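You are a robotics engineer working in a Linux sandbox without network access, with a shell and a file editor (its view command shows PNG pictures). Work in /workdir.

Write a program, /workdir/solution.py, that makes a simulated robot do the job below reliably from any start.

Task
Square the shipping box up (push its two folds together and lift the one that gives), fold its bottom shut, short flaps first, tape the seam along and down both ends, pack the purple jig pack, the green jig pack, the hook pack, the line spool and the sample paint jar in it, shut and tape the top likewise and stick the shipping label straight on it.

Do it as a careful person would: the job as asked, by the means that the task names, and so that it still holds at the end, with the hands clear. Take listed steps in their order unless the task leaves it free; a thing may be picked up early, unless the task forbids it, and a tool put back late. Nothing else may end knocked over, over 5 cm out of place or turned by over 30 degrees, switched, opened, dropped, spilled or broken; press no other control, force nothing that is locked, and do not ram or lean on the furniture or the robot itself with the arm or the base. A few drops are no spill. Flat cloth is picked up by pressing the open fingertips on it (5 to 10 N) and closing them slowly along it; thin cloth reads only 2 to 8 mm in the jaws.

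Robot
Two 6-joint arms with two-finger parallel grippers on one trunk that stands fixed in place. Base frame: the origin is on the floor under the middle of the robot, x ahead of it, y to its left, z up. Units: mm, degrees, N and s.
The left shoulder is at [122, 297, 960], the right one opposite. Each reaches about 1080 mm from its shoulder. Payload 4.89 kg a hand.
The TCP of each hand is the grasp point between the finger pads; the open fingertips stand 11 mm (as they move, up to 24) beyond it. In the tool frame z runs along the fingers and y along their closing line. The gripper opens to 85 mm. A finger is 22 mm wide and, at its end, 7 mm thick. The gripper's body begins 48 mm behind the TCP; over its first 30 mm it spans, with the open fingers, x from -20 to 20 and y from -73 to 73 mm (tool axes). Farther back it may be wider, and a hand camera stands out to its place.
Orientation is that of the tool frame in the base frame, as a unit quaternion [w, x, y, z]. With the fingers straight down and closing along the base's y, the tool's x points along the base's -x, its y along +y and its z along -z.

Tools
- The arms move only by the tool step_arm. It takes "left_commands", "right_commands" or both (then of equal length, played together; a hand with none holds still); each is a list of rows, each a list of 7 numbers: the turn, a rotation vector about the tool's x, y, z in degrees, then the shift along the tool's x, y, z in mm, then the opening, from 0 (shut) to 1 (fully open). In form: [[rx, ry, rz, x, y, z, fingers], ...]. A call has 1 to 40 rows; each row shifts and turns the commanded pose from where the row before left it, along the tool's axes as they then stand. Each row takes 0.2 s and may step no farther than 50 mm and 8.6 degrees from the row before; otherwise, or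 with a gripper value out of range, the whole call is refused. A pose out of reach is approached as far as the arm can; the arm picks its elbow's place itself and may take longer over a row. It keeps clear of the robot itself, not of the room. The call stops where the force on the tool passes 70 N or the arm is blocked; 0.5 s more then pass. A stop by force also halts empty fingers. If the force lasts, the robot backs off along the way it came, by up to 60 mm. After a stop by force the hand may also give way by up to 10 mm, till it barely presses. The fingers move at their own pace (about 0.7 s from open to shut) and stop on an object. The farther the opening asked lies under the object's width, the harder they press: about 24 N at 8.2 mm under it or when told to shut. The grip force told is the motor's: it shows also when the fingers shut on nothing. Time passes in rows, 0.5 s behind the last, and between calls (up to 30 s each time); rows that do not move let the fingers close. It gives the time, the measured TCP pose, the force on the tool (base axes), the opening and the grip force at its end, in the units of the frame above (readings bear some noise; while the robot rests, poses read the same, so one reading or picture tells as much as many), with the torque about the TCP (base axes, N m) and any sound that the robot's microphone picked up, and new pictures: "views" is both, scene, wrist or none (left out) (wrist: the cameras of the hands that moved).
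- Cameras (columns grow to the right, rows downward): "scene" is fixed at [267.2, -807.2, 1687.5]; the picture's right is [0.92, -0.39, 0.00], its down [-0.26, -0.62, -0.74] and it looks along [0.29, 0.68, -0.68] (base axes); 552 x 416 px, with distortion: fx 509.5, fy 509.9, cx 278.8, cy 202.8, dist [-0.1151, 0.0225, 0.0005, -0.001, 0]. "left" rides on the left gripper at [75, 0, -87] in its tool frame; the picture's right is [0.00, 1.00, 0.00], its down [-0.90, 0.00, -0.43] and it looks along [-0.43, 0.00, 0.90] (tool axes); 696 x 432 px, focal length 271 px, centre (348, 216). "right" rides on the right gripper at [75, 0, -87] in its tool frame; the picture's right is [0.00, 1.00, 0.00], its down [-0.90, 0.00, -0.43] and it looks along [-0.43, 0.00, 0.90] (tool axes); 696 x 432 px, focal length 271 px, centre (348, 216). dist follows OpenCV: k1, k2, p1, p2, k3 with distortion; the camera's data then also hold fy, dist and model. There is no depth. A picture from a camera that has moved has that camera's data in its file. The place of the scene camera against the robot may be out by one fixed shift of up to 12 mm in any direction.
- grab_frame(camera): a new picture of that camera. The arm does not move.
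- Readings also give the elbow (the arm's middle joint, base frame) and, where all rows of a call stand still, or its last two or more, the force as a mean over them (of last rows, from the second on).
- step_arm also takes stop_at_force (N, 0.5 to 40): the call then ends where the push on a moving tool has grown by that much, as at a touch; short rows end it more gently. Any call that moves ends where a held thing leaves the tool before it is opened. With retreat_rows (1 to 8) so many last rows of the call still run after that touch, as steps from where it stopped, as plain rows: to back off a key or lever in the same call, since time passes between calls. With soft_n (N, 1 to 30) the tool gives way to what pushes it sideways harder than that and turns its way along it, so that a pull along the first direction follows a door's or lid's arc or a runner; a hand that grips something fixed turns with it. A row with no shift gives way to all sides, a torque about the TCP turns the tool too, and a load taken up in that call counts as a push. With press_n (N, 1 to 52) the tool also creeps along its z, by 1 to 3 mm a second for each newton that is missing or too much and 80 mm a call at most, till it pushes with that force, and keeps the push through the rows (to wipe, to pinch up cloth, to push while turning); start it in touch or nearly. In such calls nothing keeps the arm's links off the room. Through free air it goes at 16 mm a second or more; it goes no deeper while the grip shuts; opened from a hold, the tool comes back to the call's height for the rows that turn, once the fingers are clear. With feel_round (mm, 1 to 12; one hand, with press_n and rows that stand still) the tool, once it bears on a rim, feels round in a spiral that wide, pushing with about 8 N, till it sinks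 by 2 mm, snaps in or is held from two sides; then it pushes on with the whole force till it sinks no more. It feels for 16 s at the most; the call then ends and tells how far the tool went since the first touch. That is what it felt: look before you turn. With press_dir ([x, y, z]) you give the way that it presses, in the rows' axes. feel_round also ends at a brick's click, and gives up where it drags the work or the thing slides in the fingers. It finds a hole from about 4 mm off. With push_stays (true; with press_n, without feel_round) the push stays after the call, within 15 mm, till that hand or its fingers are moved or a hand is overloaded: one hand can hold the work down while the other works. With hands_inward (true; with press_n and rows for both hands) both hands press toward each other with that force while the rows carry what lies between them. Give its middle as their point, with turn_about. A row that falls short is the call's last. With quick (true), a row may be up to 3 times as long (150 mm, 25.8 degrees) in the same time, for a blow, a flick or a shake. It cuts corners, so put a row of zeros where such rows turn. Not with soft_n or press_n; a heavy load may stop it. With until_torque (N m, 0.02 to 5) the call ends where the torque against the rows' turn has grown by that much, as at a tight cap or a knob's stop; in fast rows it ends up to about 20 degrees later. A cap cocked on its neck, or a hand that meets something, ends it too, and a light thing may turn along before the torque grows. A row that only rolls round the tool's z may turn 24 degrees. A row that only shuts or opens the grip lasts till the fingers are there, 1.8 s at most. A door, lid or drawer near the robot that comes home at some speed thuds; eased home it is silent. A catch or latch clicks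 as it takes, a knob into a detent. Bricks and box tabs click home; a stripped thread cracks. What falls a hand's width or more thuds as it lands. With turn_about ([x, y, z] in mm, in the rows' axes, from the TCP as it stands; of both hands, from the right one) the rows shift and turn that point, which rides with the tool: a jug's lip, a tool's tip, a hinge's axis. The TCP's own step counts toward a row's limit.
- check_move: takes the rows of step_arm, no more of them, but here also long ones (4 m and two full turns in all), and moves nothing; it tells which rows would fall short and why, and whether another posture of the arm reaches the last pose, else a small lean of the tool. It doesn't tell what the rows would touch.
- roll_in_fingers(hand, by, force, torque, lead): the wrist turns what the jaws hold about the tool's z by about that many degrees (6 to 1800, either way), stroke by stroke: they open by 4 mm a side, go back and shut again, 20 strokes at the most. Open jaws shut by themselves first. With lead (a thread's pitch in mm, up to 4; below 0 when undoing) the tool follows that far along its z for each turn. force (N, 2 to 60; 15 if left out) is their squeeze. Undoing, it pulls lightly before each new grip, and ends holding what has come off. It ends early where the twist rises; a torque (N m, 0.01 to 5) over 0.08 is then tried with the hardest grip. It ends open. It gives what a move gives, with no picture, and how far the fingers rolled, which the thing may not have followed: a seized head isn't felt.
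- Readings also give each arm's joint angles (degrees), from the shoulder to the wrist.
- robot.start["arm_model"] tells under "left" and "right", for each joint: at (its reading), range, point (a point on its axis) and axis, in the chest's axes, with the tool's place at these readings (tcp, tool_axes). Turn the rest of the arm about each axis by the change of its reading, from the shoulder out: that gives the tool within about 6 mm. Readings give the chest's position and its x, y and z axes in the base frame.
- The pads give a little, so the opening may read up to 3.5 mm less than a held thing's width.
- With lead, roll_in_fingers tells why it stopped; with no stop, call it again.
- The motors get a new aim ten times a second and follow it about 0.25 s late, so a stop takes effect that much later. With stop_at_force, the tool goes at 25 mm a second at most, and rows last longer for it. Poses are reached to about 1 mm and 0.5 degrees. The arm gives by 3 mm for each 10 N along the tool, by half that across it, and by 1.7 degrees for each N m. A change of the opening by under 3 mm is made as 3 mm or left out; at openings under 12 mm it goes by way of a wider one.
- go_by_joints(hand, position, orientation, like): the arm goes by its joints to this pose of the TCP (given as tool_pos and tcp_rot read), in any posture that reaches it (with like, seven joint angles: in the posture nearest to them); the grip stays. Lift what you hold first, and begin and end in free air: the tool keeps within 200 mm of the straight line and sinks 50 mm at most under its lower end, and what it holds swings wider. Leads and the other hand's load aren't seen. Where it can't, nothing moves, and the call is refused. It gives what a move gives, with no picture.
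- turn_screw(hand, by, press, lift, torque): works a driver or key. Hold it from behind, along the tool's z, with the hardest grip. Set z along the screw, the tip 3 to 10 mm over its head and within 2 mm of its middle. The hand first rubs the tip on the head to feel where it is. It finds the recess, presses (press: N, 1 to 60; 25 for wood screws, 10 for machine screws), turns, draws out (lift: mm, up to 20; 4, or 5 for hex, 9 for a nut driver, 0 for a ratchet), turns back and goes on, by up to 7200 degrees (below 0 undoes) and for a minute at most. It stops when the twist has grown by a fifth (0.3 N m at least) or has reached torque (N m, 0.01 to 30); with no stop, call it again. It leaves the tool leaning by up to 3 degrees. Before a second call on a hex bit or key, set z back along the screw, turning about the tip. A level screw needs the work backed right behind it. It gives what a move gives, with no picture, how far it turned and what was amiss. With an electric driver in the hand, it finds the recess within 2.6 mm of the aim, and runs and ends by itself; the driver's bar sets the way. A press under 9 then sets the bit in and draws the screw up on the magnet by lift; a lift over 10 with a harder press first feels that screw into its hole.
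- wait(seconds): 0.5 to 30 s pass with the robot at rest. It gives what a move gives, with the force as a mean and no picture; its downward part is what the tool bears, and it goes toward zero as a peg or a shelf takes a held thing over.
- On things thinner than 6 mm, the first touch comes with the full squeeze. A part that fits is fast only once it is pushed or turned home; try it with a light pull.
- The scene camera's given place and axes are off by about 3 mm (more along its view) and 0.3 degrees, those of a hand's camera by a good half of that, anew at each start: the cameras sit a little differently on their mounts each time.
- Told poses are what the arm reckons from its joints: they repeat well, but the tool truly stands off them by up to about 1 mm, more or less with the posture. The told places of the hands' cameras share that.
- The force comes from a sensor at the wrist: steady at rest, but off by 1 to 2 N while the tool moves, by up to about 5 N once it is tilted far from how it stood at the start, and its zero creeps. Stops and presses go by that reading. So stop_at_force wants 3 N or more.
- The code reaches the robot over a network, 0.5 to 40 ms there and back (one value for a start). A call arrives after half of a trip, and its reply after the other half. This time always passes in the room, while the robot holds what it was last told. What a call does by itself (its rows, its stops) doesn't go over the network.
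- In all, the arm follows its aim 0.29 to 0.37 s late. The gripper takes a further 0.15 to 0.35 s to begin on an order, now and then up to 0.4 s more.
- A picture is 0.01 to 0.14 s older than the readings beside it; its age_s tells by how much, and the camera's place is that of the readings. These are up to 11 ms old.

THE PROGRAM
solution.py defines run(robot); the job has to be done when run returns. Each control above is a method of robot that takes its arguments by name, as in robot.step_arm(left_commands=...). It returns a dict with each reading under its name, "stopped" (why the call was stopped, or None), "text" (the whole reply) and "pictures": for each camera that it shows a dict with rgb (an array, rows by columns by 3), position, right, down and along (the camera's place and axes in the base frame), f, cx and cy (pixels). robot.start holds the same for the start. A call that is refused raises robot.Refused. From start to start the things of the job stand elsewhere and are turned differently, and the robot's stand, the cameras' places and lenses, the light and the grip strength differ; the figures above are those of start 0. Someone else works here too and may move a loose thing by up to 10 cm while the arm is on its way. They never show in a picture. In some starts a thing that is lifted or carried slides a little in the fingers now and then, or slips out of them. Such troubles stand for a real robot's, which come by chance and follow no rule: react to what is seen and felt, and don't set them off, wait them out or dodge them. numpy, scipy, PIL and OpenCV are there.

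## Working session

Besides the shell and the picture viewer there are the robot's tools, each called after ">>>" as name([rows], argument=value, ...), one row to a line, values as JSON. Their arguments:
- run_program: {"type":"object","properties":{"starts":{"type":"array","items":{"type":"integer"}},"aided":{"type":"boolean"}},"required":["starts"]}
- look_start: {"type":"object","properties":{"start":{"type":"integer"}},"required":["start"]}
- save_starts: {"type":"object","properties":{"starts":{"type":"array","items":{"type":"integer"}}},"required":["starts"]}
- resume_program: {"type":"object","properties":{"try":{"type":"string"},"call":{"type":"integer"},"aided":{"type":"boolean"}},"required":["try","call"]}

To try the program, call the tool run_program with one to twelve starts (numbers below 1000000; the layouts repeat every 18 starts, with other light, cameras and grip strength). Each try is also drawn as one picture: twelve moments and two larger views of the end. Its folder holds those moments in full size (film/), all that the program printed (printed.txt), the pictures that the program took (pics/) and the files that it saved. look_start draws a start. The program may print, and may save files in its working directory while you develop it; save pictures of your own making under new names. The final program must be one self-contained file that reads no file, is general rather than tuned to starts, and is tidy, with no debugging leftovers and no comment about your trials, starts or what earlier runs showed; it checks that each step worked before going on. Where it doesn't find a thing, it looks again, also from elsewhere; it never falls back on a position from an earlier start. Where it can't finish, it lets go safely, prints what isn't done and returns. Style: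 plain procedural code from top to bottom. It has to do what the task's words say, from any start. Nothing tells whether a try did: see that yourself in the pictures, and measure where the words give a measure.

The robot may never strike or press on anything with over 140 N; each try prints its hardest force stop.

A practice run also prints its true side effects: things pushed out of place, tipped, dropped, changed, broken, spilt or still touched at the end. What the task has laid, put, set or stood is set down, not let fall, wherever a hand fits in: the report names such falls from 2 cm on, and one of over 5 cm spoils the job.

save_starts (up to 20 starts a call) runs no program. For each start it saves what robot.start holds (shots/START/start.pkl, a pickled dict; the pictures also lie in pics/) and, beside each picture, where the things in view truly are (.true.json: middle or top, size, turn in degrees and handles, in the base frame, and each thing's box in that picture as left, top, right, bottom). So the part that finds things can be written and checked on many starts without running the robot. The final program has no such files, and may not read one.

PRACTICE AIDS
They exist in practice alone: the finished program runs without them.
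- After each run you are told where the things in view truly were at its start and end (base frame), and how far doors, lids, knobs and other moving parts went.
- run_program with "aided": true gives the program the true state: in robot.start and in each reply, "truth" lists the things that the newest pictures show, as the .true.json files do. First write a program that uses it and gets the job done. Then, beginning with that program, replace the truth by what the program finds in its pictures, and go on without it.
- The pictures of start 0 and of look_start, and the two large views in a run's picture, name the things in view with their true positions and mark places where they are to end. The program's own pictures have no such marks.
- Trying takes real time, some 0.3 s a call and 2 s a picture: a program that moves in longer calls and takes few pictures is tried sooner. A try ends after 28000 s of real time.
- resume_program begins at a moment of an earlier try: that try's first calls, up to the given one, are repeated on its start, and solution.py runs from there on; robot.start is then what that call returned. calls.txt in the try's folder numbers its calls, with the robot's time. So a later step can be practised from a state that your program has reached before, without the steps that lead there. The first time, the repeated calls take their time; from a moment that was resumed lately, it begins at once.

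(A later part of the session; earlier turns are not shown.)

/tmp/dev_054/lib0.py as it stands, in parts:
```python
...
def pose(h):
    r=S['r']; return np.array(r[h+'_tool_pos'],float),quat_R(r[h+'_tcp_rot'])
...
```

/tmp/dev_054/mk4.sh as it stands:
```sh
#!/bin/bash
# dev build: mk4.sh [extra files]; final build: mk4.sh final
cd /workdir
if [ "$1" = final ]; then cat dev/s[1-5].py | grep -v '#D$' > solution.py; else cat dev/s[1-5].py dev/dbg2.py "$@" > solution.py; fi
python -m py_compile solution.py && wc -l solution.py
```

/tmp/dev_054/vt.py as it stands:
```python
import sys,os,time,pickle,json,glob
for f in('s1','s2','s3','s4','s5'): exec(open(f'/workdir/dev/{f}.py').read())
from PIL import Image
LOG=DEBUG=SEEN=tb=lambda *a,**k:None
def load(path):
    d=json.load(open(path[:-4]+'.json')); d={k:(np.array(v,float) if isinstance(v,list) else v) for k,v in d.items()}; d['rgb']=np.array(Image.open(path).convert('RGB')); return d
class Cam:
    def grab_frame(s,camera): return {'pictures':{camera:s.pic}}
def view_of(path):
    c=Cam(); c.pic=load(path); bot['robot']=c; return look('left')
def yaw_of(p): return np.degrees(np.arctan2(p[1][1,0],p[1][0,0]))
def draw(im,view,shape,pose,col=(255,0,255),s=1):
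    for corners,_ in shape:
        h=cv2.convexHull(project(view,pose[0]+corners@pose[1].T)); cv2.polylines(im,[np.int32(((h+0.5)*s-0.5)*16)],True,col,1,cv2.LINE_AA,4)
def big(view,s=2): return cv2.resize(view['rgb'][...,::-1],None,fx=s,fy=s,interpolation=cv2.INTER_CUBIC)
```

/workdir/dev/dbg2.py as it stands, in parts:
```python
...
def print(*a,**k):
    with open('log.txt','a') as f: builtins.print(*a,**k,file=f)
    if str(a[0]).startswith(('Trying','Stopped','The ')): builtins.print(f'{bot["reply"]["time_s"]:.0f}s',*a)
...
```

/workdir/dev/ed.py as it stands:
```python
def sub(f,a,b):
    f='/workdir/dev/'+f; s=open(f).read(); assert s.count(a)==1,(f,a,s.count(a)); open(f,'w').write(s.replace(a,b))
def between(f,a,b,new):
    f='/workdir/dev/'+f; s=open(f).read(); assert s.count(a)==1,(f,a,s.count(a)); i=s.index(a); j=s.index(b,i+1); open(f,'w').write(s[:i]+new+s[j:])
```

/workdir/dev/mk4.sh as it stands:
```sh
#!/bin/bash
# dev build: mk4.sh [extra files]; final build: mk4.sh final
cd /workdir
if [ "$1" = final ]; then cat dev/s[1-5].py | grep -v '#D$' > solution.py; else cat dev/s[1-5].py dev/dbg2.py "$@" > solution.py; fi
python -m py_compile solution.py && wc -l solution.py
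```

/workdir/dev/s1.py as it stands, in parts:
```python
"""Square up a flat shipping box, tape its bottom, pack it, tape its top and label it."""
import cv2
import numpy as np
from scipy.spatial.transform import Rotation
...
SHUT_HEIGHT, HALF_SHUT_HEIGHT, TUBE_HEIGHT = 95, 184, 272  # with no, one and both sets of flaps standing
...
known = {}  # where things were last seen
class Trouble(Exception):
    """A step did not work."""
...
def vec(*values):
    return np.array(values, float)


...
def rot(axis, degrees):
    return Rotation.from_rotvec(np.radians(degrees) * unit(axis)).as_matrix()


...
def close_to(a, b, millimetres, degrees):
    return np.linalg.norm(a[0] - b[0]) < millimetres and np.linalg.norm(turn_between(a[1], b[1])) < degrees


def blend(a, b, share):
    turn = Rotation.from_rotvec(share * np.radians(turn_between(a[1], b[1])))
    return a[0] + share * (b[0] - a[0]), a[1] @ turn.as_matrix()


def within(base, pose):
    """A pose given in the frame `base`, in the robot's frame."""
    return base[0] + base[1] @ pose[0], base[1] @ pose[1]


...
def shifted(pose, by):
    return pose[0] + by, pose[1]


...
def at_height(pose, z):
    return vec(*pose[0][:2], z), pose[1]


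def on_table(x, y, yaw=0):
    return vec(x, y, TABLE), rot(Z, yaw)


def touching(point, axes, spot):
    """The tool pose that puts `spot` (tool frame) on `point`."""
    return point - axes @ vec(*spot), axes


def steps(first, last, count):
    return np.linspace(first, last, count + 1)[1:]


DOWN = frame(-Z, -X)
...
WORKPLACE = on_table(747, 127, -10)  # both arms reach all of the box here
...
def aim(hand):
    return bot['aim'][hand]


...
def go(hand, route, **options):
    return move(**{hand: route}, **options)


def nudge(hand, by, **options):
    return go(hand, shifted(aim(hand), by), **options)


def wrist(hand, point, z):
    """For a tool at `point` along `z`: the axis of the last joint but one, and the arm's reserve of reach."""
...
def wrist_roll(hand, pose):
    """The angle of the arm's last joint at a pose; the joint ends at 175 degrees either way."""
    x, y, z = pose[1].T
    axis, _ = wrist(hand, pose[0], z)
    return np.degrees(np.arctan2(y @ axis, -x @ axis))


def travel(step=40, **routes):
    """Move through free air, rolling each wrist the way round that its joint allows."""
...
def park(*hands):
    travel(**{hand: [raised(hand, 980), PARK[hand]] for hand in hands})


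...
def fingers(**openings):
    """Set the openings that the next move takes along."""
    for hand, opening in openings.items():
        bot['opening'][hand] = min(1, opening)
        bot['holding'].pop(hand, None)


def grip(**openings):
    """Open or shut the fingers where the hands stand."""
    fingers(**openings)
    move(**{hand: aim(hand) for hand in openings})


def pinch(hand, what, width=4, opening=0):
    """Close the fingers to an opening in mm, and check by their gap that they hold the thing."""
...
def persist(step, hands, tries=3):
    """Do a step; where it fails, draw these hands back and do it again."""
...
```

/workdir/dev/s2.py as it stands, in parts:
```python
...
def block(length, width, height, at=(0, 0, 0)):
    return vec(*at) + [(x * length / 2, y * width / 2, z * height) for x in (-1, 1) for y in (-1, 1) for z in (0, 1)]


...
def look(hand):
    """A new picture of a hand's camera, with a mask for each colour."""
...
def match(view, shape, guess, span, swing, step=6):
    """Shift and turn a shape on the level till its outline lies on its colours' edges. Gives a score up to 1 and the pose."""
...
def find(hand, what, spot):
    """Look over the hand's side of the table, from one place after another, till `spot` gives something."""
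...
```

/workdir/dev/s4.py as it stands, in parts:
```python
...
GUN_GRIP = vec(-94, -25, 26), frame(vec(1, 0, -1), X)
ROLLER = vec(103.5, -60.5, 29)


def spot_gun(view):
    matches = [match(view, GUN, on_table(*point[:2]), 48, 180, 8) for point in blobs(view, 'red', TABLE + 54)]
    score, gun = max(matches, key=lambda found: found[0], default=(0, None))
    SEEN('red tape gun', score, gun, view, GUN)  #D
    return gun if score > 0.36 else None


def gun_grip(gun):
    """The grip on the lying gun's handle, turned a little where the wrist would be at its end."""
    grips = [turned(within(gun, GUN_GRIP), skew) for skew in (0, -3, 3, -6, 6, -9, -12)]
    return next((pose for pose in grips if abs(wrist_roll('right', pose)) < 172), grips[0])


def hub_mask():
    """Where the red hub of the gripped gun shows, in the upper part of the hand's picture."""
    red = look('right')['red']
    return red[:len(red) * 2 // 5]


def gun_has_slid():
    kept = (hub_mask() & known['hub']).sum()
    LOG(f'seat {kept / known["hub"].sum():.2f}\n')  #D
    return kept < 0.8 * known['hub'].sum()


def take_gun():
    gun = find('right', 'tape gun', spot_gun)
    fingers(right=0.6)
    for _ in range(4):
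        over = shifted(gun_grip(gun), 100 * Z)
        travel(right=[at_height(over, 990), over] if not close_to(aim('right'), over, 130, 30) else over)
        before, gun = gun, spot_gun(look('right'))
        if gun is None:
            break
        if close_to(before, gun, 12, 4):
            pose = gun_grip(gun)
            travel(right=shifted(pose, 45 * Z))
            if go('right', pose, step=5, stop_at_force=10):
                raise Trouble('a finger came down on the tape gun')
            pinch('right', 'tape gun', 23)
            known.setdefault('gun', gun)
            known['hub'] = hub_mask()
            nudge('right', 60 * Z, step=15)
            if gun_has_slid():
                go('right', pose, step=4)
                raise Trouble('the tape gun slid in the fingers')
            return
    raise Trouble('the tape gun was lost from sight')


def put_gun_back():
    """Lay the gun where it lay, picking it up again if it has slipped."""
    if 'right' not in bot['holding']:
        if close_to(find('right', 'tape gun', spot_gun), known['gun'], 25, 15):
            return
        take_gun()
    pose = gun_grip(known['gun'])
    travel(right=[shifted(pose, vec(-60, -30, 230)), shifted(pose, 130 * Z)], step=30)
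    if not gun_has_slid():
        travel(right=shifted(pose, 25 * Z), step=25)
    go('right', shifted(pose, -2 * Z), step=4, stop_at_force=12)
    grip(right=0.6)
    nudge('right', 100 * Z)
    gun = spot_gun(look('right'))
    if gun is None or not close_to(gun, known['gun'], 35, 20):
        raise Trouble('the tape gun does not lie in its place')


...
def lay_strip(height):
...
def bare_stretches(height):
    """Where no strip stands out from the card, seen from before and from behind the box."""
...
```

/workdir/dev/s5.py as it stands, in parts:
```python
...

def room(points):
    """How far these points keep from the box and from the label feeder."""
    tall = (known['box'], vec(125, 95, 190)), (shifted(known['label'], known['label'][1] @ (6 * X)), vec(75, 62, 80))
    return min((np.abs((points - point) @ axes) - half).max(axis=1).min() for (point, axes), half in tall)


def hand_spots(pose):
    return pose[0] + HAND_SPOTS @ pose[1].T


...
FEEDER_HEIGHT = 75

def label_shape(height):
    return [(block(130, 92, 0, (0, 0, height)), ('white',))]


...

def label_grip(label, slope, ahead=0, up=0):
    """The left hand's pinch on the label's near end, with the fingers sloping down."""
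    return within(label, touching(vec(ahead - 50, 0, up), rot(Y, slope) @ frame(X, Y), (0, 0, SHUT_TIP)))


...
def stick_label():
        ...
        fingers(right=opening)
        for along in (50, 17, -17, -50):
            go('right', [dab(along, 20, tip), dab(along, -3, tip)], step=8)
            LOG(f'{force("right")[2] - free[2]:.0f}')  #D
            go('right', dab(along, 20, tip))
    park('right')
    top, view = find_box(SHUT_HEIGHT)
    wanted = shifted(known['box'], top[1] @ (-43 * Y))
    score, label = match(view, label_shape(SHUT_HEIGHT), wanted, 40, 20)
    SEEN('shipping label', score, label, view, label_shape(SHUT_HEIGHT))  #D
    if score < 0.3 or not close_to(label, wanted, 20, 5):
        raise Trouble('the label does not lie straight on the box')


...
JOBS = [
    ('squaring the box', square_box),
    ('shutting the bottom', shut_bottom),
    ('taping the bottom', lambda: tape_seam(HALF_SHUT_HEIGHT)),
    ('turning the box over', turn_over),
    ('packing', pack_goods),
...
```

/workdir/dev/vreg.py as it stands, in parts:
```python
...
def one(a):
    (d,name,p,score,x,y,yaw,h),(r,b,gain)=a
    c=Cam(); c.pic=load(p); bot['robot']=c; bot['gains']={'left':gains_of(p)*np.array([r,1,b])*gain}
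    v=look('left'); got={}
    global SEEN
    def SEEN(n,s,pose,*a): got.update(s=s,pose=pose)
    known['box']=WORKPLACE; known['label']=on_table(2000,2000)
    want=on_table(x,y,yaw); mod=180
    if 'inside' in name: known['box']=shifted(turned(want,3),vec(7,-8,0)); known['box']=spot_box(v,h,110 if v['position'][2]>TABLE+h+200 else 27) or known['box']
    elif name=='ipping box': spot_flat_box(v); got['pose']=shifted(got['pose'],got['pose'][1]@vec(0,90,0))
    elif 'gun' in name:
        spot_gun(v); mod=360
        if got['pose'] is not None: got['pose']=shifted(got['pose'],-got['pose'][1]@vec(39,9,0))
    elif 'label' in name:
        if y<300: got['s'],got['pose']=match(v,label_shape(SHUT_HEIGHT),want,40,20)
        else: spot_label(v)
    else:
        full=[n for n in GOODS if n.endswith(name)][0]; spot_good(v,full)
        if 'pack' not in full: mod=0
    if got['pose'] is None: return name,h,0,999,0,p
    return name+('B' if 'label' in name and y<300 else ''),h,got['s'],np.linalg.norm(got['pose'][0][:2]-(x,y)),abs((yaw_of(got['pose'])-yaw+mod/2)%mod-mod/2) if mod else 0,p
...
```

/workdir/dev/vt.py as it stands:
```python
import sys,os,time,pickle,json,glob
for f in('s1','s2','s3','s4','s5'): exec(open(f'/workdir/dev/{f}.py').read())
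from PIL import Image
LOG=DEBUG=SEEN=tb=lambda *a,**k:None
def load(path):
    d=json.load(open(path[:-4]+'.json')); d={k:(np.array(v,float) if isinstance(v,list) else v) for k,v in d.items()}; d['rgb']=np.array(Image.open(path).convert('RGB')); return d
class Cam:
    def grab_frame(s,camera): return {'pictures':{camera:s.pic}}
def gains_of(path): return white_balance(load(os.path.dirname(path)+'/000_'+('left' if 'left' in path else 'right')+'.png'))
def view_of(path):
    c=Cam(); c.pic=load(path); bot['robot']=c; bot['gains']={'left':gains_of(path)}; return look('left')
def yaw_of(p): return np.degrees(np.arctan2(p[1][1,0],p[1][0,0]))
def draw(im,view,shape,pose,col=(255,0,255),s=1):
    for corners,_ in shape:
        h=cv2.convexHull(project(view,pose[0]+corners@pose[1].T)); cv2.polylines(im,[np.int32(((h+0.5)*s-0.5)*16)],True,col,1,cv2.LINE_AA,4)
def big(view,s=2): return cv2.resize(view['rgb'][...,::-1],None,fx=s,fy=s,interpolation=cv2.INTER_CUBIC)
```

View /tmp/m.png

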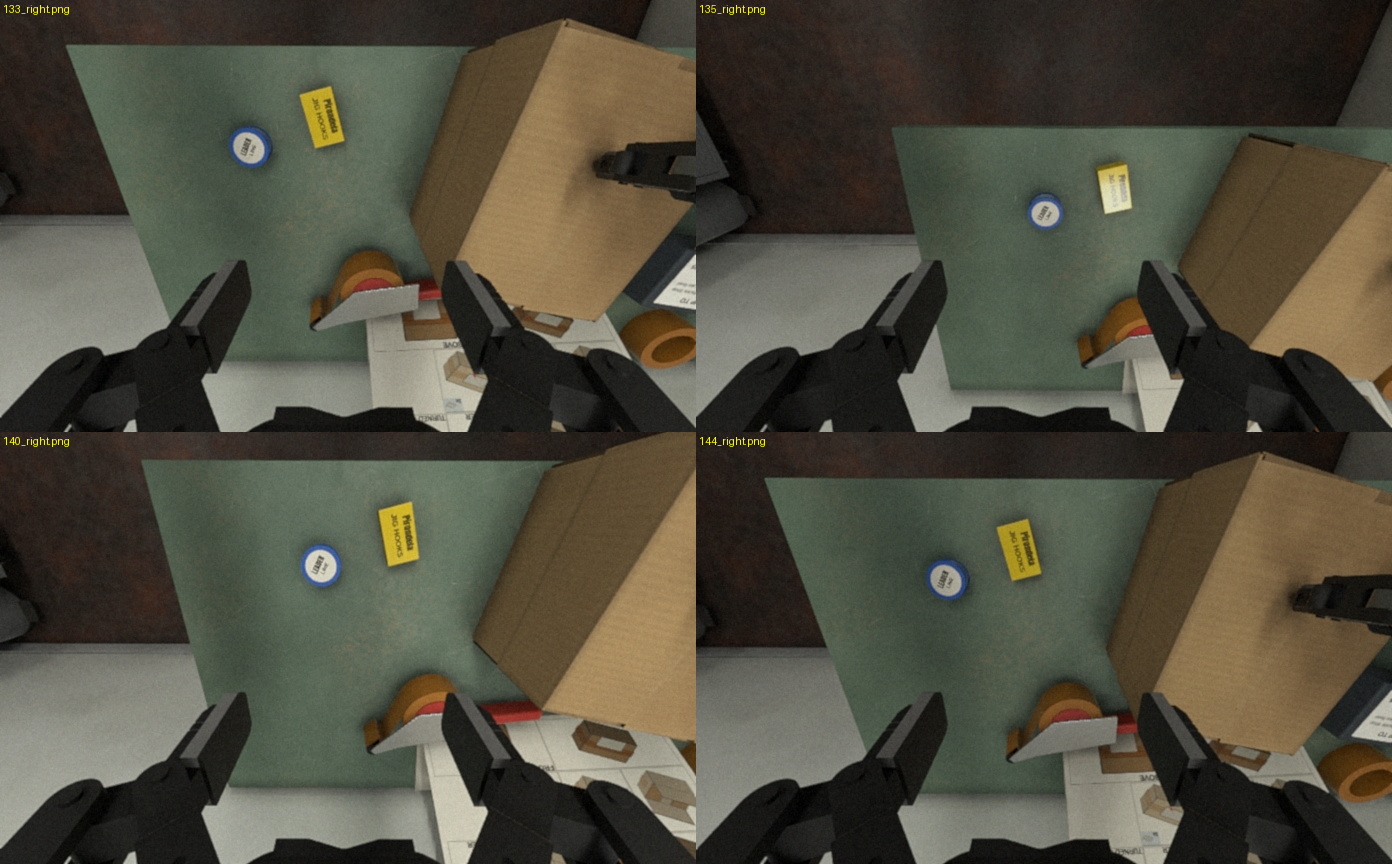

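```bash
cd /workdir; cat > /tmp/g.py <<'E'
exec(open('/workdir/dev/vt.py').read())
from itertools import product, takewhile
known['box']=WORKPLACE; known['label']=on_table(890,500)
def suits(pose):
    spots=np.vstack([hand_spots(pose),pose[0]-200*pose[1][:,2]])
    return wrist('right',pose[0]+60*Z,pose[1][:,2])[1]>0 and abs(wrist_roll('right',pose))<172 and room(spots)>10
SP=on_table(970,-200)
def plan(gun):
    there=SP[0],gun[1]
    poses=[gun]+[blend(a,b,s) for a,b in((gun,there),(there,SP)) for s in steps(0,1,20)]
    best=[];bk=None
    for lean,pitch,along,flip in product((0,-15,15),(0,-30,30),(-100,-160),(0,180)):
        held=vec(along,-25,30),rot(X,lean)@rot(Y,pitch)@rot(Z,flip)@DOWN
        r=list(takewhile(suits,(within(p,held) for p in poses)))
        if len(r)>len(best): best,bk=r,(lean,pitch,along,flip)
        if len(r)==41: break
    return poses[len(best)-1] if best else None,bk
def ok(g):
    p=gun_grip(g); return suits(p)
for y in (-60,-120,-200,-300):
  for x in (750,850,930,1000,1070):
    o=''
    for yaw in range(-180,180,15):
        g=on_table(x,y,yaw)
        if room(g[0]+np.array([(-192,-25,20),(-100,-25,20),(104,-60,20),(54,0,20),(-54,0,20),(0,54,20),(0,-54,20)])@g[1].T)<0: o+=' '; continue
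        c='.'
        for n in range(4):
            if ok(g): break
            g,k=plan(g)
            if g is None: c='X'; break
            c=str(n+1) if k[0]==0 and c in '.123' else 'abcd'[n]
        else: c='?'
        o+=c
    print(y,x,o)
print(plan(on_table(993,-120,-63)))
L=pickle.load(open('/workdir/dev/layouts.pkl','rb'))
for k in range(18):
    g=on_table(*L[k]['gun']); g=shifted(g,g[1]@vec(39,9,0)); p=gun_grip(g)
    print(k,ok(g),round(wrist('right',p[0]+100*Z,p[1][:,2])[1]),round(wrist_roll('right',p)),round(room(np.vstack([hand_spots(p),p[0]-200*p[1][:,2]]))),end=' | ')
E
python /tmp/g.py
```

```text
-60 750 ?XX      aa......      a
-60 850 ??bcX     a.........   a
-60 930 XXXaaXX   Xa.......aaaa 
-60 1000 XXXXXXXXX a.......aXXXXX
-60 1070 XXXXXXXXXXa......aXXXXXX
-120 750 ??aa    a............aaa
-120 850 ??ab2a   ...........aaaa
-120 930 ??aaaaa  1.........aaaaa
-120 1000 XXXXXaaaaa........aXXXXX
-120 1070 XXXXXXXXXa.......aXXXXXX
-200 750 ??aaaa1...............aa
-200 850 ??aaaa11............aaaa
-200 930 ??aaaa11...........aaaaa
-200 1000 XXXaaaaa..........aXXXXX
-200 1070 XXXXXXXXa........aXXXXXX
-300 750 ??aa..................aa
-300 850 ??aaaa..............aaaa
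-300 930 ??aaaa1............aaaaa
-300 1000 XXaaaaa...........aaaaXX
-300 1070 XXXXXXXa.........aXXXXXX
((array([ 970., -200.,  740.]), array([[ 0.98642926,  0.16418685,  0.        ],
       [-0.16418685,  0.98642926,  0.        ],
       [ 0.        ,  0.        ,  1.        ]])), (15, 0, -100, 180))
0 True 199 -169 104 | 1 True 163 -163 99 | 2 True 185 -167 128 | 3 True 154 -170 77 | 4 True 179 -170 130 | 5 True 162 -160 153 | 6 True 161 172 129 | 7 True 208 151 266 | 8 True 168 -170 93 | 9 True 176 -162 69 | 10 True 215 -167 177 | 11 True 209 -172 184 | 12 True 152 -165 88 | 13 True 97 -165 86 | 14 True 124 168 156 | 15 True 191 -171 122 | 16 True 161 168 202 | 17 True 93 -172 128 | 
```

```bash
cd /workdir; sed -i 's/product((0,-15,15),(0,-30,30),(-100,-160),(0,180))/product((0,-15,15,-28,28),(0,-30,30),(-100,-160),(0,180))/; s/SP=on_table(970,-200)/SP=on_table(940,-220)/' /tmp/g.py; time python /tmp/g.py | head -23;  python - <<'E'
import json,glob
for f in glob.glob('/workdir/shots/0/pics/*.true.json'):
    T=json.load(open(f)); T=T if isinstance(T,list) else T['things']
    for t in T:
        if 'gun' in t['name'] or 'leaf' in t['name']: print(t)
E
```

```text
-60 750 bXX      aa......      a
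-60 850 11bbX     a.........   a
-60 930 bXXaaXX   Xa.......aaaa 
-60 1000 XXXXXaaaa a.......aaXXXX
-60 1070 XXXXXXXXXaa......aXXXXXX
-120 750 111a    a............aaa
-120 850 1aab1a   ...........aaaa
-120 930 11aaaa1  1.........aaaaa
-120 1000 XXXXaaaaaa........aaXXXX
-120 1070 XXXXXXXXaa.......aXXXXXX
-200 750 1aaa111...............aa
-200 850 1aaa1111............aaaa
-200 930 1aaa1111...........aaaaa
-200 1000 XXXaaaaa..........aaaaaX
-200 1070 XXXXXXaaa........aXXXXXX
-300 750 1aaa..................aa
-300 850 1aaa11..............aaaa
-300 930 1aaa111............aaaaa
-300 1000 XXaaaaa...........aaaaaa
-300 1070 XXXXXaaa.........aXXXXXX
((array([ 940., -220.,  740.]), array([[ 0.9984891 ,  0.05495018,  0.        ],
       [-0.05495018,  0.9984891 ,  0.        ],
       [ 0.        ,  0.        ,  1.        ]])), (28, 30, -100, 0))
real	0m5.030s
user	0m5.099s
sys	0m0.054s
```

```bash
cd /workdir; cat > /tmp/g.py <<'E'
exec(open('/workdir/dev/vt.py').read())
from itertools import product, takewhile
known['box']=WORKPLACE; known['label']=on_table(890,500)
def suits(pose,up=60):
    spots=np.vstack([hand_spots(pose),pose[0]-200*pose[1][:,2]])
    return wrist('right',pose[0]+up*Z,pose[1][:,2])[1]>0 and abs(wrist_roll('right',pose))<172 and room(spots)>10
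SP=on_table(*eval(sys.argv[1])); PI=eval(sys.argv[2]); AL=eval(sys.argv[3])
def plan(gun):
    there=SP[0],gun[1]
    poses=[gun]+[blend(a,b,s) for a,b in((gun,there),(there,SP)) for s in steps(0,1,20)]
    best=[];bk=None; bs=-99
    for lean,pitch,along,flip in product((0,-15,15,-28,28),PI,AL,(0,180)):
        held=vec(along,-25,30+.3*abs(lean)),rot(X,lean)@rot(Z,flip)@DOWN@rot(Y,pitch)
        r=list(takewhile(suits,(within(p,held) for p in poses)))
        s=len(r)-abs(lean)/2 if r else -99
        if s>bs: best,bk,bs=r,(lean,pitch,along,flip),s
    return poses[len(best)-1] if best else None,bk
def ok(g): return suits(gun_grip(g),224)
for y in (-60,-120,-200,-300):
  for x in (750,850,930,1000,1070):
    o=''
    for yaw in range(-180,180,15):
        g=on_table(x,y,yaw)
        if room(g[0]+np.array([(-192,-25,20),(-100,-25,20),(104,-60,20),(54,0,20),(-54,0,20),(0,54,20),(0,-54,20)])@g[1].T)<0: o+=' '; continue
        c='.'; m=0
        for n in range(4):
            if ok(g): break
            g,k=plan(g)
            if g is None: c='X'; break
            m=max(m,abs(k[0])); c={0:'1234',15:'abcd',28:'ABCD'}[m][n]
        else: c='?'
        o+=c
    print(y,x,o,sep='\t')
print(plan(on_table(993,-120,-63)))
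E
python /tmp/g.py 940,-220 0, -100, > /tmp/1; python /tmp/g.py 940,-220 0,30 -100, >/tmp/2;  python /tmp/g.py 940,-220 0,30 -100,-160 > /tmp/3; paste /tmp/1 /tmp/2 /tmp/3 | cut -c1-200
```

```text
-60	750	XXX      Aa......      ?	-60	750	XXX      aa......      a	-60	750	?XX      aa......      a
-60	850	XXXXX     A.........   ?	-60	850	??XXX     a.........   a	-60	850	?B2bX     a.........   a
-60	930	XXXXXXX   Xa.......aAAX 	-60	930	?XX11XX   Xa.......aaaa 	-60	930	?XX11XX   Xa.......aaaa 
-60	1000	XXXXXXX?X a.......AAXXXX	-60	1000	XXXXXAABX a.......aAXXXX	-60	1000	XXXXXAABX a.......aAXXXX
-60	1070	XXXXXXXXXAA.....XXXXXXXX	-60	1070	XXXXXXXXXAa.....aAXXXXXX	-60	1070	XXXXXXXXXAa.....1aXXXXXX
-120	750	????    1............A??	-120	750	?b11    1............aaa	-120	750	?b11    1............aaa
-120	850	?XXXXX   ...........aA??	-120	850	?A1b1b   ...........aaaa	-120	850	?A1b1b   ...........aaaa
-120	930	XXXXXXX  1.........aaAXX	-120	930	?X11111  1.........aaaaa	-120	930	?X11111  1.........aaaaa
-120	1000	XXXXXXAaaa........AAXXXX	-120	1000	XXXXAaaaaa........aAXXXX	-120	1000	XXXXAaaaaa........aAXXXX
-120	1070	XXXXXXXXAA.......XXXXXXX	-120	1070	XXXXXXXXAa.......AXXXXXX	-120	1070	XXXXXXXXAa.......aXXXXXX
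-200	750	????aa1..............A??	-200	750	?a11111..............aaa	-200	750	?a11111..............aaa
-200	850	?X??aa11...........aaA??	-200	850	?a111111...........aaaaa	-200	850	?a111111...........aaaaa
-200	930	XXXXaa11..........1aaA?X	-200	930	?a111111..........1aaaaa	-200	930	?a111111..........1aaaaa
-200	1000	XXXXXAaa..........aAXXXX	-200	1000	XXXaaaaa..........aAAAAX	-200	1000	XXXaaaaa..........aAAAAX
-200	1070	XXXXXXXAA........AXXXXXX	-200	1070	XXXXXXAAa........AXXXXXX	-200	1070	XXXXXXAAa........aXXXXXX
-300	750	????a................A??	-300	750	?1111................aaa	-300	750	?1111................aaa
-300	850	????aa.............aaA??	-300	850	?11111.............aaaaa	-300	850	?11111.............aaaaa
-300	930	XXX?aa1...........1aaA?X	-300	930	?111111...........1aaaaa	-300	930	?111111...........1aaaaa
-300	1000	XXXXAaa1.........aaAAXXX	-300	1000	XXa11111.........1aAaaAA	-300	1000	XXa11111.........1aAaaAA
-300	1070	XXXXXXAAa.......AAXXXXXX	-300	1070	XXXXXAAAa.......aAXXXXXX	-300	1070	XXXXXAAa1.......1aXXXXXX
((array([ 940., -220.,  740.]), array([[ 0.98642926,  0.16418685,  0.        ],	((array([ 940., -220.,  740.]), array([[ 0.99396096,  0.10973431,  0.        ],	((array([ 940., -220.,  740.]), array([[
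       [-0.16418685,  0.98642926,  0.        ],	       [-0.10973431,  0.99396096,  0.        ],	       [-0.10973431,  0.99396096,  0.        ],
       [ 0.        ,  0.        ,  1.        ]])), (15, 0, -100, 180))	       [ 0.        ,  0.        ,  1.        ]])), (15, 30, -100, 0))	       [ 0.        ,  0.        ,  1.        ]])), (15, 30,
```

```bash
cd /workdir; python /tmp/g.py 940,-220 30, -100, | cut -c1-60| head -20; cat > /tmp/e.py <<'E'
exec(open('dev/ed.py').read())
sub('s1.py','''import cv2
import numpy''','''from itertools import takewhile

import cv2
import numpy''')
sub('s4.py','''ROLLER = vec(103.5, -60.5, 29)
''','''ROLLER = vec(103.5, -60.5, 29)
GUN_AT_HAND = on_table(940, -220)  # that grip is easy here
''')
between('s4.py','def take_gun():','def put_gun_back():','''def can_reach(pose, above=60):
    """Whether the right hand can come down to a pose from so far above it, clear of the box."""
    return (wrist('right', pose[0] + above * Z, pose[1][:, 2])[1] > 0 and abs(wrist_roll('right', pose)) < 172
            and room([*hand_spots(pose), pose[0] - 200 * pose[1][:, 2]]) > 10)


def draw_gun_near(gun):
    """Draw the gun over the table by its handle, with the grip that gets it farthest and leans least."""
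    unturned = GUN_AT_HAND[0], gun[1]
    way = [gun] + [blend(a, b, s) for a, b in ((gun, unturned), (unturned, GUN_AT_HAND)) for s in steps(0, 1, 20)]
    routes = []
    for lean in (0, -15, 15, -28, 28):
        for yaw in (0, 180):
            held = vec(-100, -25, 30 + 0.3 * abs(lean)), rot(X, lean) @ rot(Z, yaw) @ DOWN @ rot(Y, 30)
            routes.append((list(takewhile(can_reach, (within(pose, held) for pose in way))), abs(lean)))
    route, lean = max(routes, key=lambda option: (len(option[0]) > 3, len(option[0]) - option[1] / 2))
    LOG(f'draw {len(route)} lean {lean}\\n')  #D
    if not route:
        raise Trouble('the tape gun lies out of reach')
    grip_gun(route[0])
    go('right', [shifted(pose, 0.5 * lean * Z) for pose in route], step=10)
    grip(right=0.6)
    nudge('right', -60 * aim('right')[1][:, 2])


def grip_gun(pose):
    fingers(right=0.6)
    travel(right=shifted(pose, 45 * Z))
    if go('right', pose, step=5, stop_at_force=10):
        raise Trouble('a finger came down on the tape gun')
    pinch('right', 'tape gun', 23)


def take_gun():
    gun = find('right', 'tape gun', spot_gun)
    for _ in range(6):
        if not can_reach(gun_grip(gun), 224):
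            draw_gun_near(gun)
            gun = find('right', 'tape gun', spot_gun)
            continue
        over = shifted(gun_grip(gun), 100 * Z)
        fingers(right=0.6)
        travel(right=[at_height(over, 990), over] if not close_to(aim('right'), over, 130, 30) else over)
        before, gun = gun, spot_gun(look('right'))
        if gun is None:
            break
        if close_to(before, gun, 12, 4):
            grip_gun(gun_grip(gun))
            known.setdefault('gun', gun)
            known['hub'] = hub_mask()
            nudge('right', 60 * Z, step=15)
            if gun_has_slid():
                go('right', gun_grip(gun), step=4)
                raise Trouble('the tape gun slid in the fingers')
            return
    raise Trouble('the tape gun was lost from sight')


''')
E
cat dev/ed.py; python /tmp/e.py; grep -n "def put_gun_back" -B4 dev/s4.py
```

```text
-60	750	XXX      aa......      a
-60	850	??XXX     a.........   a
-60	930	?XX11XX   Xa.......aaaa 
-60	1000	XXXXXAA?X A.......aXXXXX
-60	1070	XXXXXXXXXXa.....aAXXXXXX
-120	750	?X11    1............aaa
-120	850	?A1b1b   ...........aaaa
-120	930	?X11111  1.........aaaaa
-120	1000	XXXXAaaaaa........aXXXXX
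-120	1070	XXXXXXXXAa.......AXXXXXX
-200	750	?a11111..............aaa
-200	850	?a111111...........aaaaa
-200	930	?a111111..........1aaaaa
-200	1000	XXXaaaaa..........aAAAAX
-200	1070	XXXXXXAAa........AXXXXXX
-300	750	X1111................aaa
-300	850	?11111.............aaaaa
-300	930	?111111...........1aaaaa
-300	1000	XXa11111.........1aaaaAA
-300	1070	XXXXXAAAa.......aAXXXXXX
def sub(f,a,b):
    f='/workdir/dev/'+f; s=open(f).read(); assert s.count(a)==1,(f,a,s.count(a)); open(f,'w').write(s.replace(a,b))
def between(f,a,b,new):
    f='/workdir/dev/'+f; s=open(f).read(); assert s.count(a)==1,(f,a,s.count(a)); i=s.index(a); j=s.index(b,i+1); open(f,'w').write(s[:i]+new+s[j:])
92-            return
93-    raise Trouble('the tape gun was lost from sight')
94-
95-
96:def put_gun_back():
```

```bash
cd /workdir; cat > /tmp/e.py <<'E'
exec(open('dev/ed.py').read())
sub('s4.py',"held = vec(-100, -25, 30 + 0.3 * abs(lean))","held = vec(-100, -25, 33 + 0.3 * abs(lean))")
sub('s4.py',"""    travel(right=shifted(pose, 45 * Z))
    if go('right', pose, step=5""","""    travel(right=shifted(pose, -60 * pose[1][:, 2]))
    if go('right', pose, step=5""")
between('s5.py','def room(points):','def hand_spots','''def room(points):
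    """How far these points keep from the box and, once that is found, from the label feeder."""
    tall = [(known['box'], vec(125, 95, 190))]
    if 'label' in known:
        tall.append((shifted(known['label'], known['label'][1] @ (6 * X)), vec(75, 62, 80)))
    return min((np.abs((points - point) @ axes) - half).max(axis=1).min() for (point, axes), half in tall)


''')
between('s5.py','def label_shape(height):','def label_grip','''def label_shape(height, more=0):
    return [(block(130 + more, 92 + more, 0, (0, 0, height)), ('white',))]


def match_label(view, height, guess, span):
    """A score, and the frame on the table under the label, whose white looks larger in a blurred picture."""
    _, rough = match(view, label_shape(height, 2), guess, span, 50, 8)
    score, label = max((match(view, label_shape(height, more), rough, 9, 4, 2.7) for more in (-2, 0, 2, 4, 6, 8)),
                       key=lambda found: found[0])
    SEEN('shipping label', score, label, view, label_shape(height))  #D
    return score, label


def spot_label(view):
    score, label = match_label(view, FEEDER_HEIGHT, on_table(890, 510), 190)
    return label if score > 0.5 else None


''')
sub('s5.py',"""    score, label = match(view, label_shape(SHUT_HEIGHT), wanted, 40, 20)
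    SEEN('shipping label', score, label, view, label_shape(SHUT_HEIGHT))  #D
""","""    score, label = match_label(view, SHUT_HEIGHT, wanted, 40)
""")
E
python /tmp/e.py; cat > /tmp/a.py <<'E'
exec(open('/workdir/dev/vt.py').read())
for n in (176,360,362,366,368):
    t=time.time(); s,p=match_label(view_of(f'runs/074_start702/pics/{n}_left.png'),75,on_table(890,510),190); print(n,round(s,2),p[0].round(1),round(yaw_of(p),1),round(time.time()-t,2))
E
python /tmp/a.py; sed -i "s/got\['s'\],got\['pose'\]=match(v,label_shape(SHUT_HEIGHT),want,40,20)/match_label(v,SHUT_HEIGHT,want,40)/" dev/vreg.py; ONLY=label V=1 python dev/vreg.py 1,1,1 1,1,1.25 1,1,0.8
cat > dev/r5.py <<'E'
FIRST=6
def SETUP(): known['box']=on_table(741,121,-12)
def job6():
    g=on_table(973,-121.6,7); known['gun']=shifted(g,g[1]@vec(39,9,0))
    persist(lambda: lay_strip(95), ['right'], 5); nudge('left', 60 * Z); persist(put_gun_back, ['right'], 4); park('right'); print(bare_stretches(95))
JOBS[6]=('taping',job6)
E
dev/mk4.sh dev/r5.py
```

```text
176 0.83 [912.2 543.8 740. ] -30.8 0.23
360 0.84 [912.2 543.8 740. ] -30.8 0.22
362 0.74 [910.5 542.  740. ] -31.4 0.23
366 0.83 [911.3 543.8 740. ] -30.8 0.24
368 0.78 [910.5 542.9 740. ] -31.4 0.25
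1,1,1 label 0.79/0.84 e1 n0 | labelB 0.64/0.68 e3 n0
1,1,1.25 label 0.75/0.83 e2 n0 | labelB 0.47/0.62 e3 n0
1,1,0.8 label 0.60/0.85 e1 n0 | labelB 0.65/0.68 e3 n0
1387 solution.py
```

>>> resume_program(try="074_start705", call=273)

```text
start 705: the program ran to its end; ended at 852 s after 103 calls; force stops 0; side effects: none; picture: runs/076_start705/film.png
truly, at the start (base frame, mm): jig pack middle [753.0, 537.0, 754.0], turned 134.0 degrees; shipping box inside top [784.0, 290.0, 833.0], turned -90.0 degrees; jig pack middle [723.0, 674.0, 754.0], turned 66.0 degrees; hook pack middle [727.0, -44.0, 752.0], turned 156.0 degrees; line spool middle [822.0, -275.0, 752.0], turned 91.0 degrees; sample paint jar middle [852.0, 694.0, 767.0], turned 85.0 degrees; shipping label middle [890.0, 503.0, 815.0], turned -71.0 degrees; shipping box right bottom flap middle [737.0, 80.0, 745.0], turned to -0.0 degrees (shut 90.0, open 0.0); shipping box back bottom flap middle [733.0, 110.0, 752.0], turned to 0.0 degrees (shut 90.0, open 0.0); shipping box back wall middle [824.0, 110.0, 752.0], turned to 178.0 degrees (shut 90.0, open 0.0); shipping box front bottom flap middle [733.0, 290.0, 742.0], turned to 0.0 degrees (shut 90.0, open 0.0); shipping box left bottom flap middle [737.0, 320.0, 749.0], turned to 0.0 degrees (shut 90.0, open 0.0)
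truly, at the end (base frame, mm): shipping box middle [730.0, 31.0, 787.0], turned 167.0 degrees; shipping label middle [730.0, 79.0, 835.0], turned -103.0 degrees; shipping box front top flap middle [740.0, 76.0, 833.0], turned to 90.2 degrees (shut 90.0, open 0.0); label feeder middle [907.0, 509.0, 777.0], turned -71.0 degrees; shipping box back wall middle [764.0, 212.0, 787.0], turned to 92.0 degrees (shut 90.0, open 0.0); shipping box back top flap middle [754.0, 167.0, 833.0], turned to 90.1 degrees (shut 90.0, open 0.0); shipping box right top flap middle [673.0, 140.0, 829.0], turned to 89.9 degrees (shut 90.0, open 0.0)
truly, parts that move: shipping box right bottom flap turns from 90 (shut) to 0 (open) degrees: -0 at the start, -0.4 to 133 on the way, 89.7 at the end; shipping box back bottom flap turns from 90 (shut) to 0 (open) degrees: 0 at the start, -0.3 to 90.3 on the way, 90 at the end; shipping box back wall turns from 90 (shut) to 0 (open) degrees: 178 at the start, 47.2 to 178 on the way, 92 at the end; shipping box front bottom flap turns from 90 (shut) to 0 (open) degrees: 0 at the start, -3.4 to 90.3 on the way, 90 at the end; shipping box left bottom flap turns from 90 (shut) to 0 (open) degrees: 0 at the start, -0.3 to 135.1 on the way, 89.7 at the end; shipping box left wall turns from 90 (shut) to 0 (open) degrees: 2 at the start, 2 to 132.8 on the way, 88 at the end; shipping box left top flap turns from 90 (shut) to 0 (open) degrees: 0 at the start, 0 to 91 on the way, 89.9 at the end; shipping box front top flap turns from 90 (shut) to 0 (open) degrees: 0 at the start, -0.3 to 90.3 on the way, 90.2 at the end
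645s Trying again, as a pose is out of reach.
852s The box is packed, taped and labelled.
```

```bash
cd /workdir; cat runs/076_start705/log.txt | cut -c1-220; head -30 runs/076_start705/trace.txt | cut -d'|' -f1,3 | cut -c1-330
```

```text
== 6 t=623.5 
[d tape gun 0.59 [964. -90.] -62]
draw 39 lean 15
  !645.0 right hand out of reach, approached as far as the arm can: row 1 (row 1: joint 3 at its end (1 is at the shoulder); short by 9.0 mm and 0.0 degrees)
Trying again, as a pose is out of reach.
  !647.2 right hand out of reach, approached as far as the arm can: row 1 (row 1: joint 3 at its end (1 is at the shoulder); short by 14.0 mm and 0.0 degrees)
[d tape gun 0.66 [ 896. -219.] -4]
[d tape gun 0.50 [ 895. -218.] -4]
seat 1.00
5.6@0.0 12.1@5.8 17.7@8.9 [box inside 0.33 [744. 126.] -13]
use [742. 122.] 
seat 0.97
3.9@0.0 6.9@5.9 rips 2 [ 5. -0. -1.] 
10.8@0.0 9.2@-1.4 rips 1 [ 2.  0. 10.] 
  !690.7 stopped in row 2 (left hand): the held thing left the tool
14.7@0.0 20.4@2.2 brace t=699 l[-4,0,20]o46 r[-2,-1,4]o23 
6.6@0.0 8.4@0.7 rips 0 [0. 0. 7.] 
5.8@0.0 7.7@2.2 rips 1 [-7.  0.  2.] 
cut heard: snap
taped t=730 l[-3,0,20]o46 r[-3,-1,-2]o23 
seat 0.98
[d tape gun 0.49 [ 975. -128.] -1]
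[box inside 0.56 [745. 121.] -13]
tape shares [(1.0), (1.0), (1.0)]
[]
== 7 t=764.6 
[box inside 0.56 [746. 121.] -13]
[ping label 0.85 [894. 505.] 19]
[ping label 0.79 [892. 505.] 19]
peeled None 0.3
white 0.00
laid None 0.3
10.0@0.0 out None 14.8
8 7 9 8 10 9 10 10 [box inside 0.48 [745. 121.] -13]
[ping label 0.69 [734.  75.] -13]
The box is packed, taped and labelled.
624.5 take_gun:779 | [740,-190,1060] d[0.1,0.1,0.2] a0.2 F[0,0,0] T0.1 o85.2 g0 
628.2 grip_gun:772 | [924,-77,827] d[-0.2,-0.4,-0.7] a0.3 F[-2,-2,1] T0.3 o51.2 g0 
631.5 grip_gun:773 | [921,-44,777] d[0.0,-0.5,-0.1] a0.4 F[-2,-1,1] T0.2 o51.2 g0 
633.4 grip_gun:775 | [921,-44,778] d[-0.2,-0.5,0.8] a0.5 F[-3,-2,4] T0.2 o21.9 g39 
642.1 draw_gun_near:765 | [838,-234,785] d[0.0,-0.2,-0.1] a0.9 F[1,-1,0] T0.1 o21.9 g39 
644.1 draw_gun_near:766 | [838,-234,785] d[-0.4,-0.2,-0.1] a0.9 F[0,-1,0] T0.1 o51.7 g0 
645.0 draw_gun_near:767 | [847,-240,801] d[-19.2,10.4,-34.3] a0.1 F[-1,-1,0] T0.2 o51.7 g0 right hand out of reach, approached as far as the arm can: row 1 (row 1: joint 3 at its end (1 is at the shoulder); short by 9.0 mm and 0.0 degrees)
646.3 back_off:301 | [847,-240,801] d[-0.2,0.1,0.5] a0.0 F[0,-1,0] T0.2 o66.5 g0 
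647.2 back_off:304 | [847,-242,805] d[-33.0,17.8,-54.2] a0.1 F[0,-1,0] T0.1 o66.5 g0 right hand out of reach, approached as far as the arm can: row 1 (row 1: joint 3 at its end (1 is at the shoulder); short by 14.0 mm and 0.0 degrees)
648.5 back_off:306 | [807,-242,845] d[0.2,0.1,-0.1] a0.1 F[0,-1,0] T0.1 o66.5 g0 
651.2 take_gun:779 | [740,-189,1060] d[-0.5,0.6,0.3] a0.3 F[0,0,0] T0.0 o85.2 g0 
659.4 take_gun:787 | [840,-231,866] d[0.2,0.5,-0.2] a0.3 F[-1,0,1] T0.1 o51.2 g0 
661.1 grip_gun:772 | [798,-225,808] d[0.7,0.6,0.1] a0.4 F[-1,0,1] T0.0 o51.2 g0 
664.2 grip_gun:773 | [840,-229,766] d[0.2,1.0,0.2] a0.5 F[-2,0,1] T0.1 o51.2 g0 
666.5 grip_gun:775 | [840,-230,766] d[0.0,0.4,0.5] a0.3 F[-4,-1,5] T0.3 o23.1 g38 
668.0 take_gun:795 | [839,-230,826] d[-0.1,0.2,-0.4] a0.4 F[-2,0,-3] T0.3 o23.1 g38 
669.2 lay_strip:881 | [839,-230,826] d[-0.2,0.2,-0.2] a0.4 F[-1,1,-3] T0.3 o23.1 g38 
670.0 lay_strip:881 | [839,-230,826] d[-0.3,0.2,-0.1] a0.4 F[-1,0,-3] T0.3 o23.1 g38 
677.6 roll_tape:843 | [882,95,974] d[0.8,-0.2,0.4] a0.3 F[-3,-1,-2] T0.2 o23.1 g38 
679.1 lay:830 | [865,99,975] d[2.3,-0.1,1.1] a1.3 F[1,-1,-2] T0.7 o23.1 g38 
680.2 lay:831 | [860,99,975] d[3.7,-0.9,1.2] a2.0 F[4,-2,-2] T1.2 o23.1 g38 heard: rip
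682.6 lay:832 | [860,99,1024] d[3.7,-0.8,-0.1] a1.9 F[3,-2,-3] T1.1 o23.1 g38 heard: rip, snap, rip, rip
685.1 roll_tape:849 | [851,102,1047] d[2.3,-0.4,3.1] a1.1 F[0,-1,4] T0.6 o23.1 g38 heard: rip
686.4 lay:830 | [836,104,1047] d[1.2,-0.4,5.7] a0.9 F[-1,-1,9] T0.5 o23.1 g38 
687.3 lay:831 | [837,105,1047] d[1.6,-0.1,4.3] a0.8 F[-1,-1,7] T0.4 o23.1 g38 
689.2 lay:832 | [807,111,1047] d[1.8,-0.2,4.0] a0.8 F[-1,-1,8] T0.4 o23.1 g38 heard: rip
690.7 brace_box:869 | [807,112,1047] d[2.0,-0.0,4.1] a0.6 F[-2,-1,0] T0.1 o23.1 g38 stopped in row 2 (left hand): the held thing left the tool; the commanded pose is now the measured one
691.5 brace_box:869 | [805,111,1047] d[-0.1,-0.6,4.3] a0.7 F[-1,-1,6] T0.4 o23.1 g38 
696.4 brace_box:870 | [805,111,1047] d[-0.1,-0.8,4.4] a0.5 F[-2,-1,6] T0.3 o23.1 g38 
697.9 brace_box:872 | [804,111,1047] d[-0.5,-1.0,4.4] a0.6 F[-2,-1,5] T0.3 o23.1 g38 
```

View /workdir/runs/076_start705/film.png

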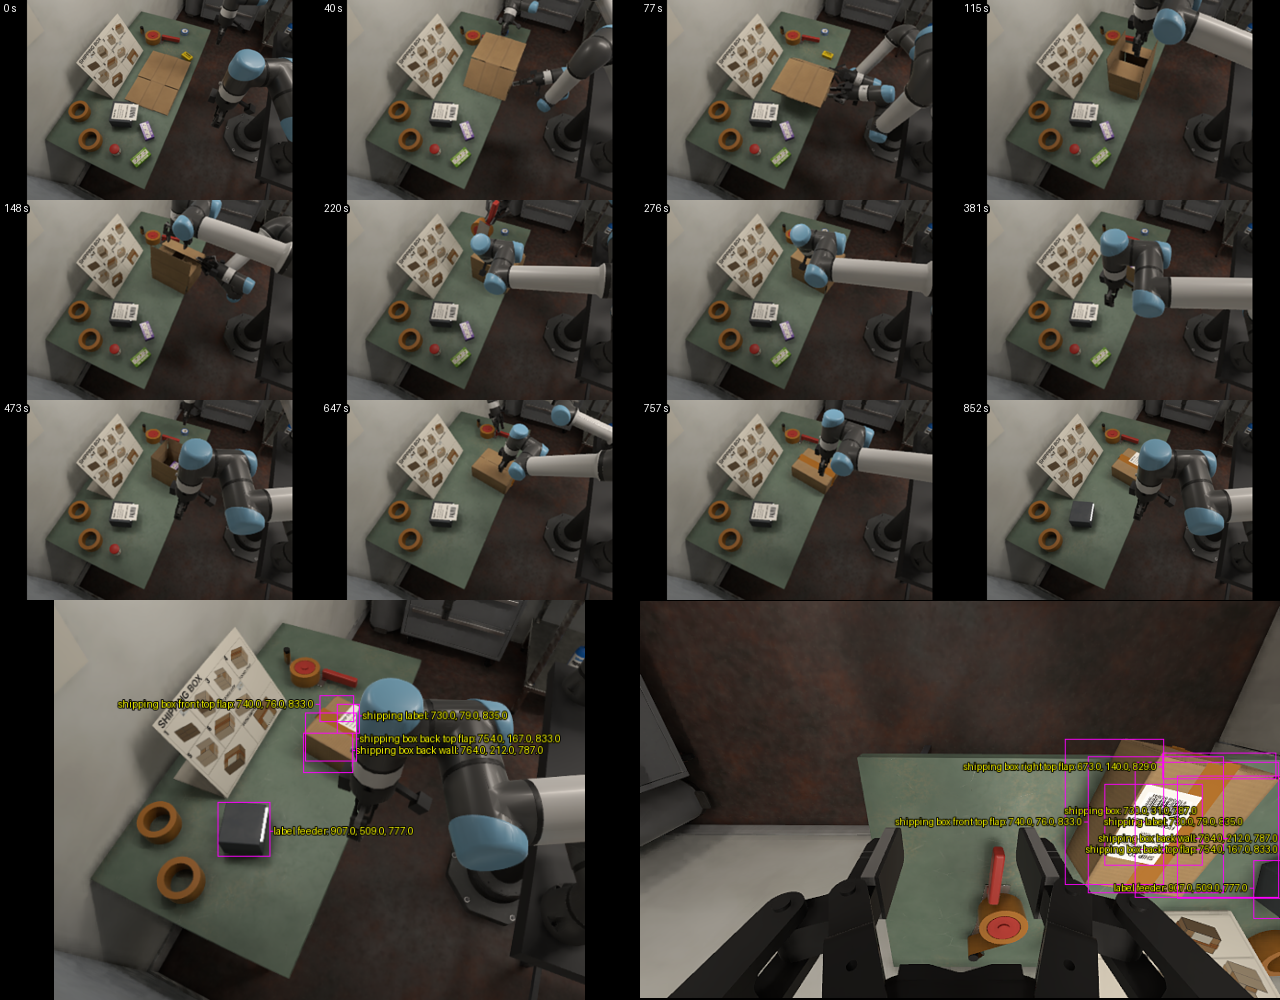

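```bash
cd /workdir; cat > /tmp/e.py <<'E'
exec(open('dev/ed.py').read())
sub('s4.py',"held = vec(-100, -25, 33 + 0.3 * abs(lean)), rot(X, lean) @ rot(Z, yaw) @ DOWN @ rot(Y, 30)",
 "held = touching(vec(-104, -25, 29), rot(X, lean) @ rot(Z, yaw) @ DOWN @ rot(Y, 30), (0, 0, 5 + 0.4 * abs(lean)))")
sub('s4.py',"travel(right=shifted(pose, -60 * pose[1][:, 2]))","travel(right=shifted(pose, 45 * Z))")
sub('s4.py',"""    grip(right=0.6)
    nudge('right', -60 * aim('right')[1][:, 2])
""","""    grip(right=0.7)
    go('right', [shifted(route[-1], by) for by in (60 * Z, vec(-100, -40, 130))], step=20)
""")
E
python /tmp/e.py
cat > dev/r6.py <<'E'
FIRST=6
def SETUP(): known['box']=on_table(741,121,-12)
def place(x,y,yaw):
    """practice only: leave the gun somewhere awkward"""
    global GUN_AT_HAND
    keep=GUN_AT_HAND; GUN_AT_HAND=on_table(x,y,yaw); draw_gun_near(find('right','tape gun',spot_gun)); GUN_AT_HAND=keep
def job6():
    g=on_table(973,-121.6,7); known['gun']=shifted(g,g[1]@vec(39,9,0))
    persist(put_gun_back,['right'],4)
    for w in ((930,-200,120),(900,-200,-130),(1030,-220,-80),(1000,-160,90)):
        print('--- place',w); place(*w); place(*w); print('--- back'); persist(put_gun_back,['right'],4)
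JOBS[6:]=[('taping',job6)]
E
dev/mk4.sh dev/r6.py
```

```text
1393 solution.py
```

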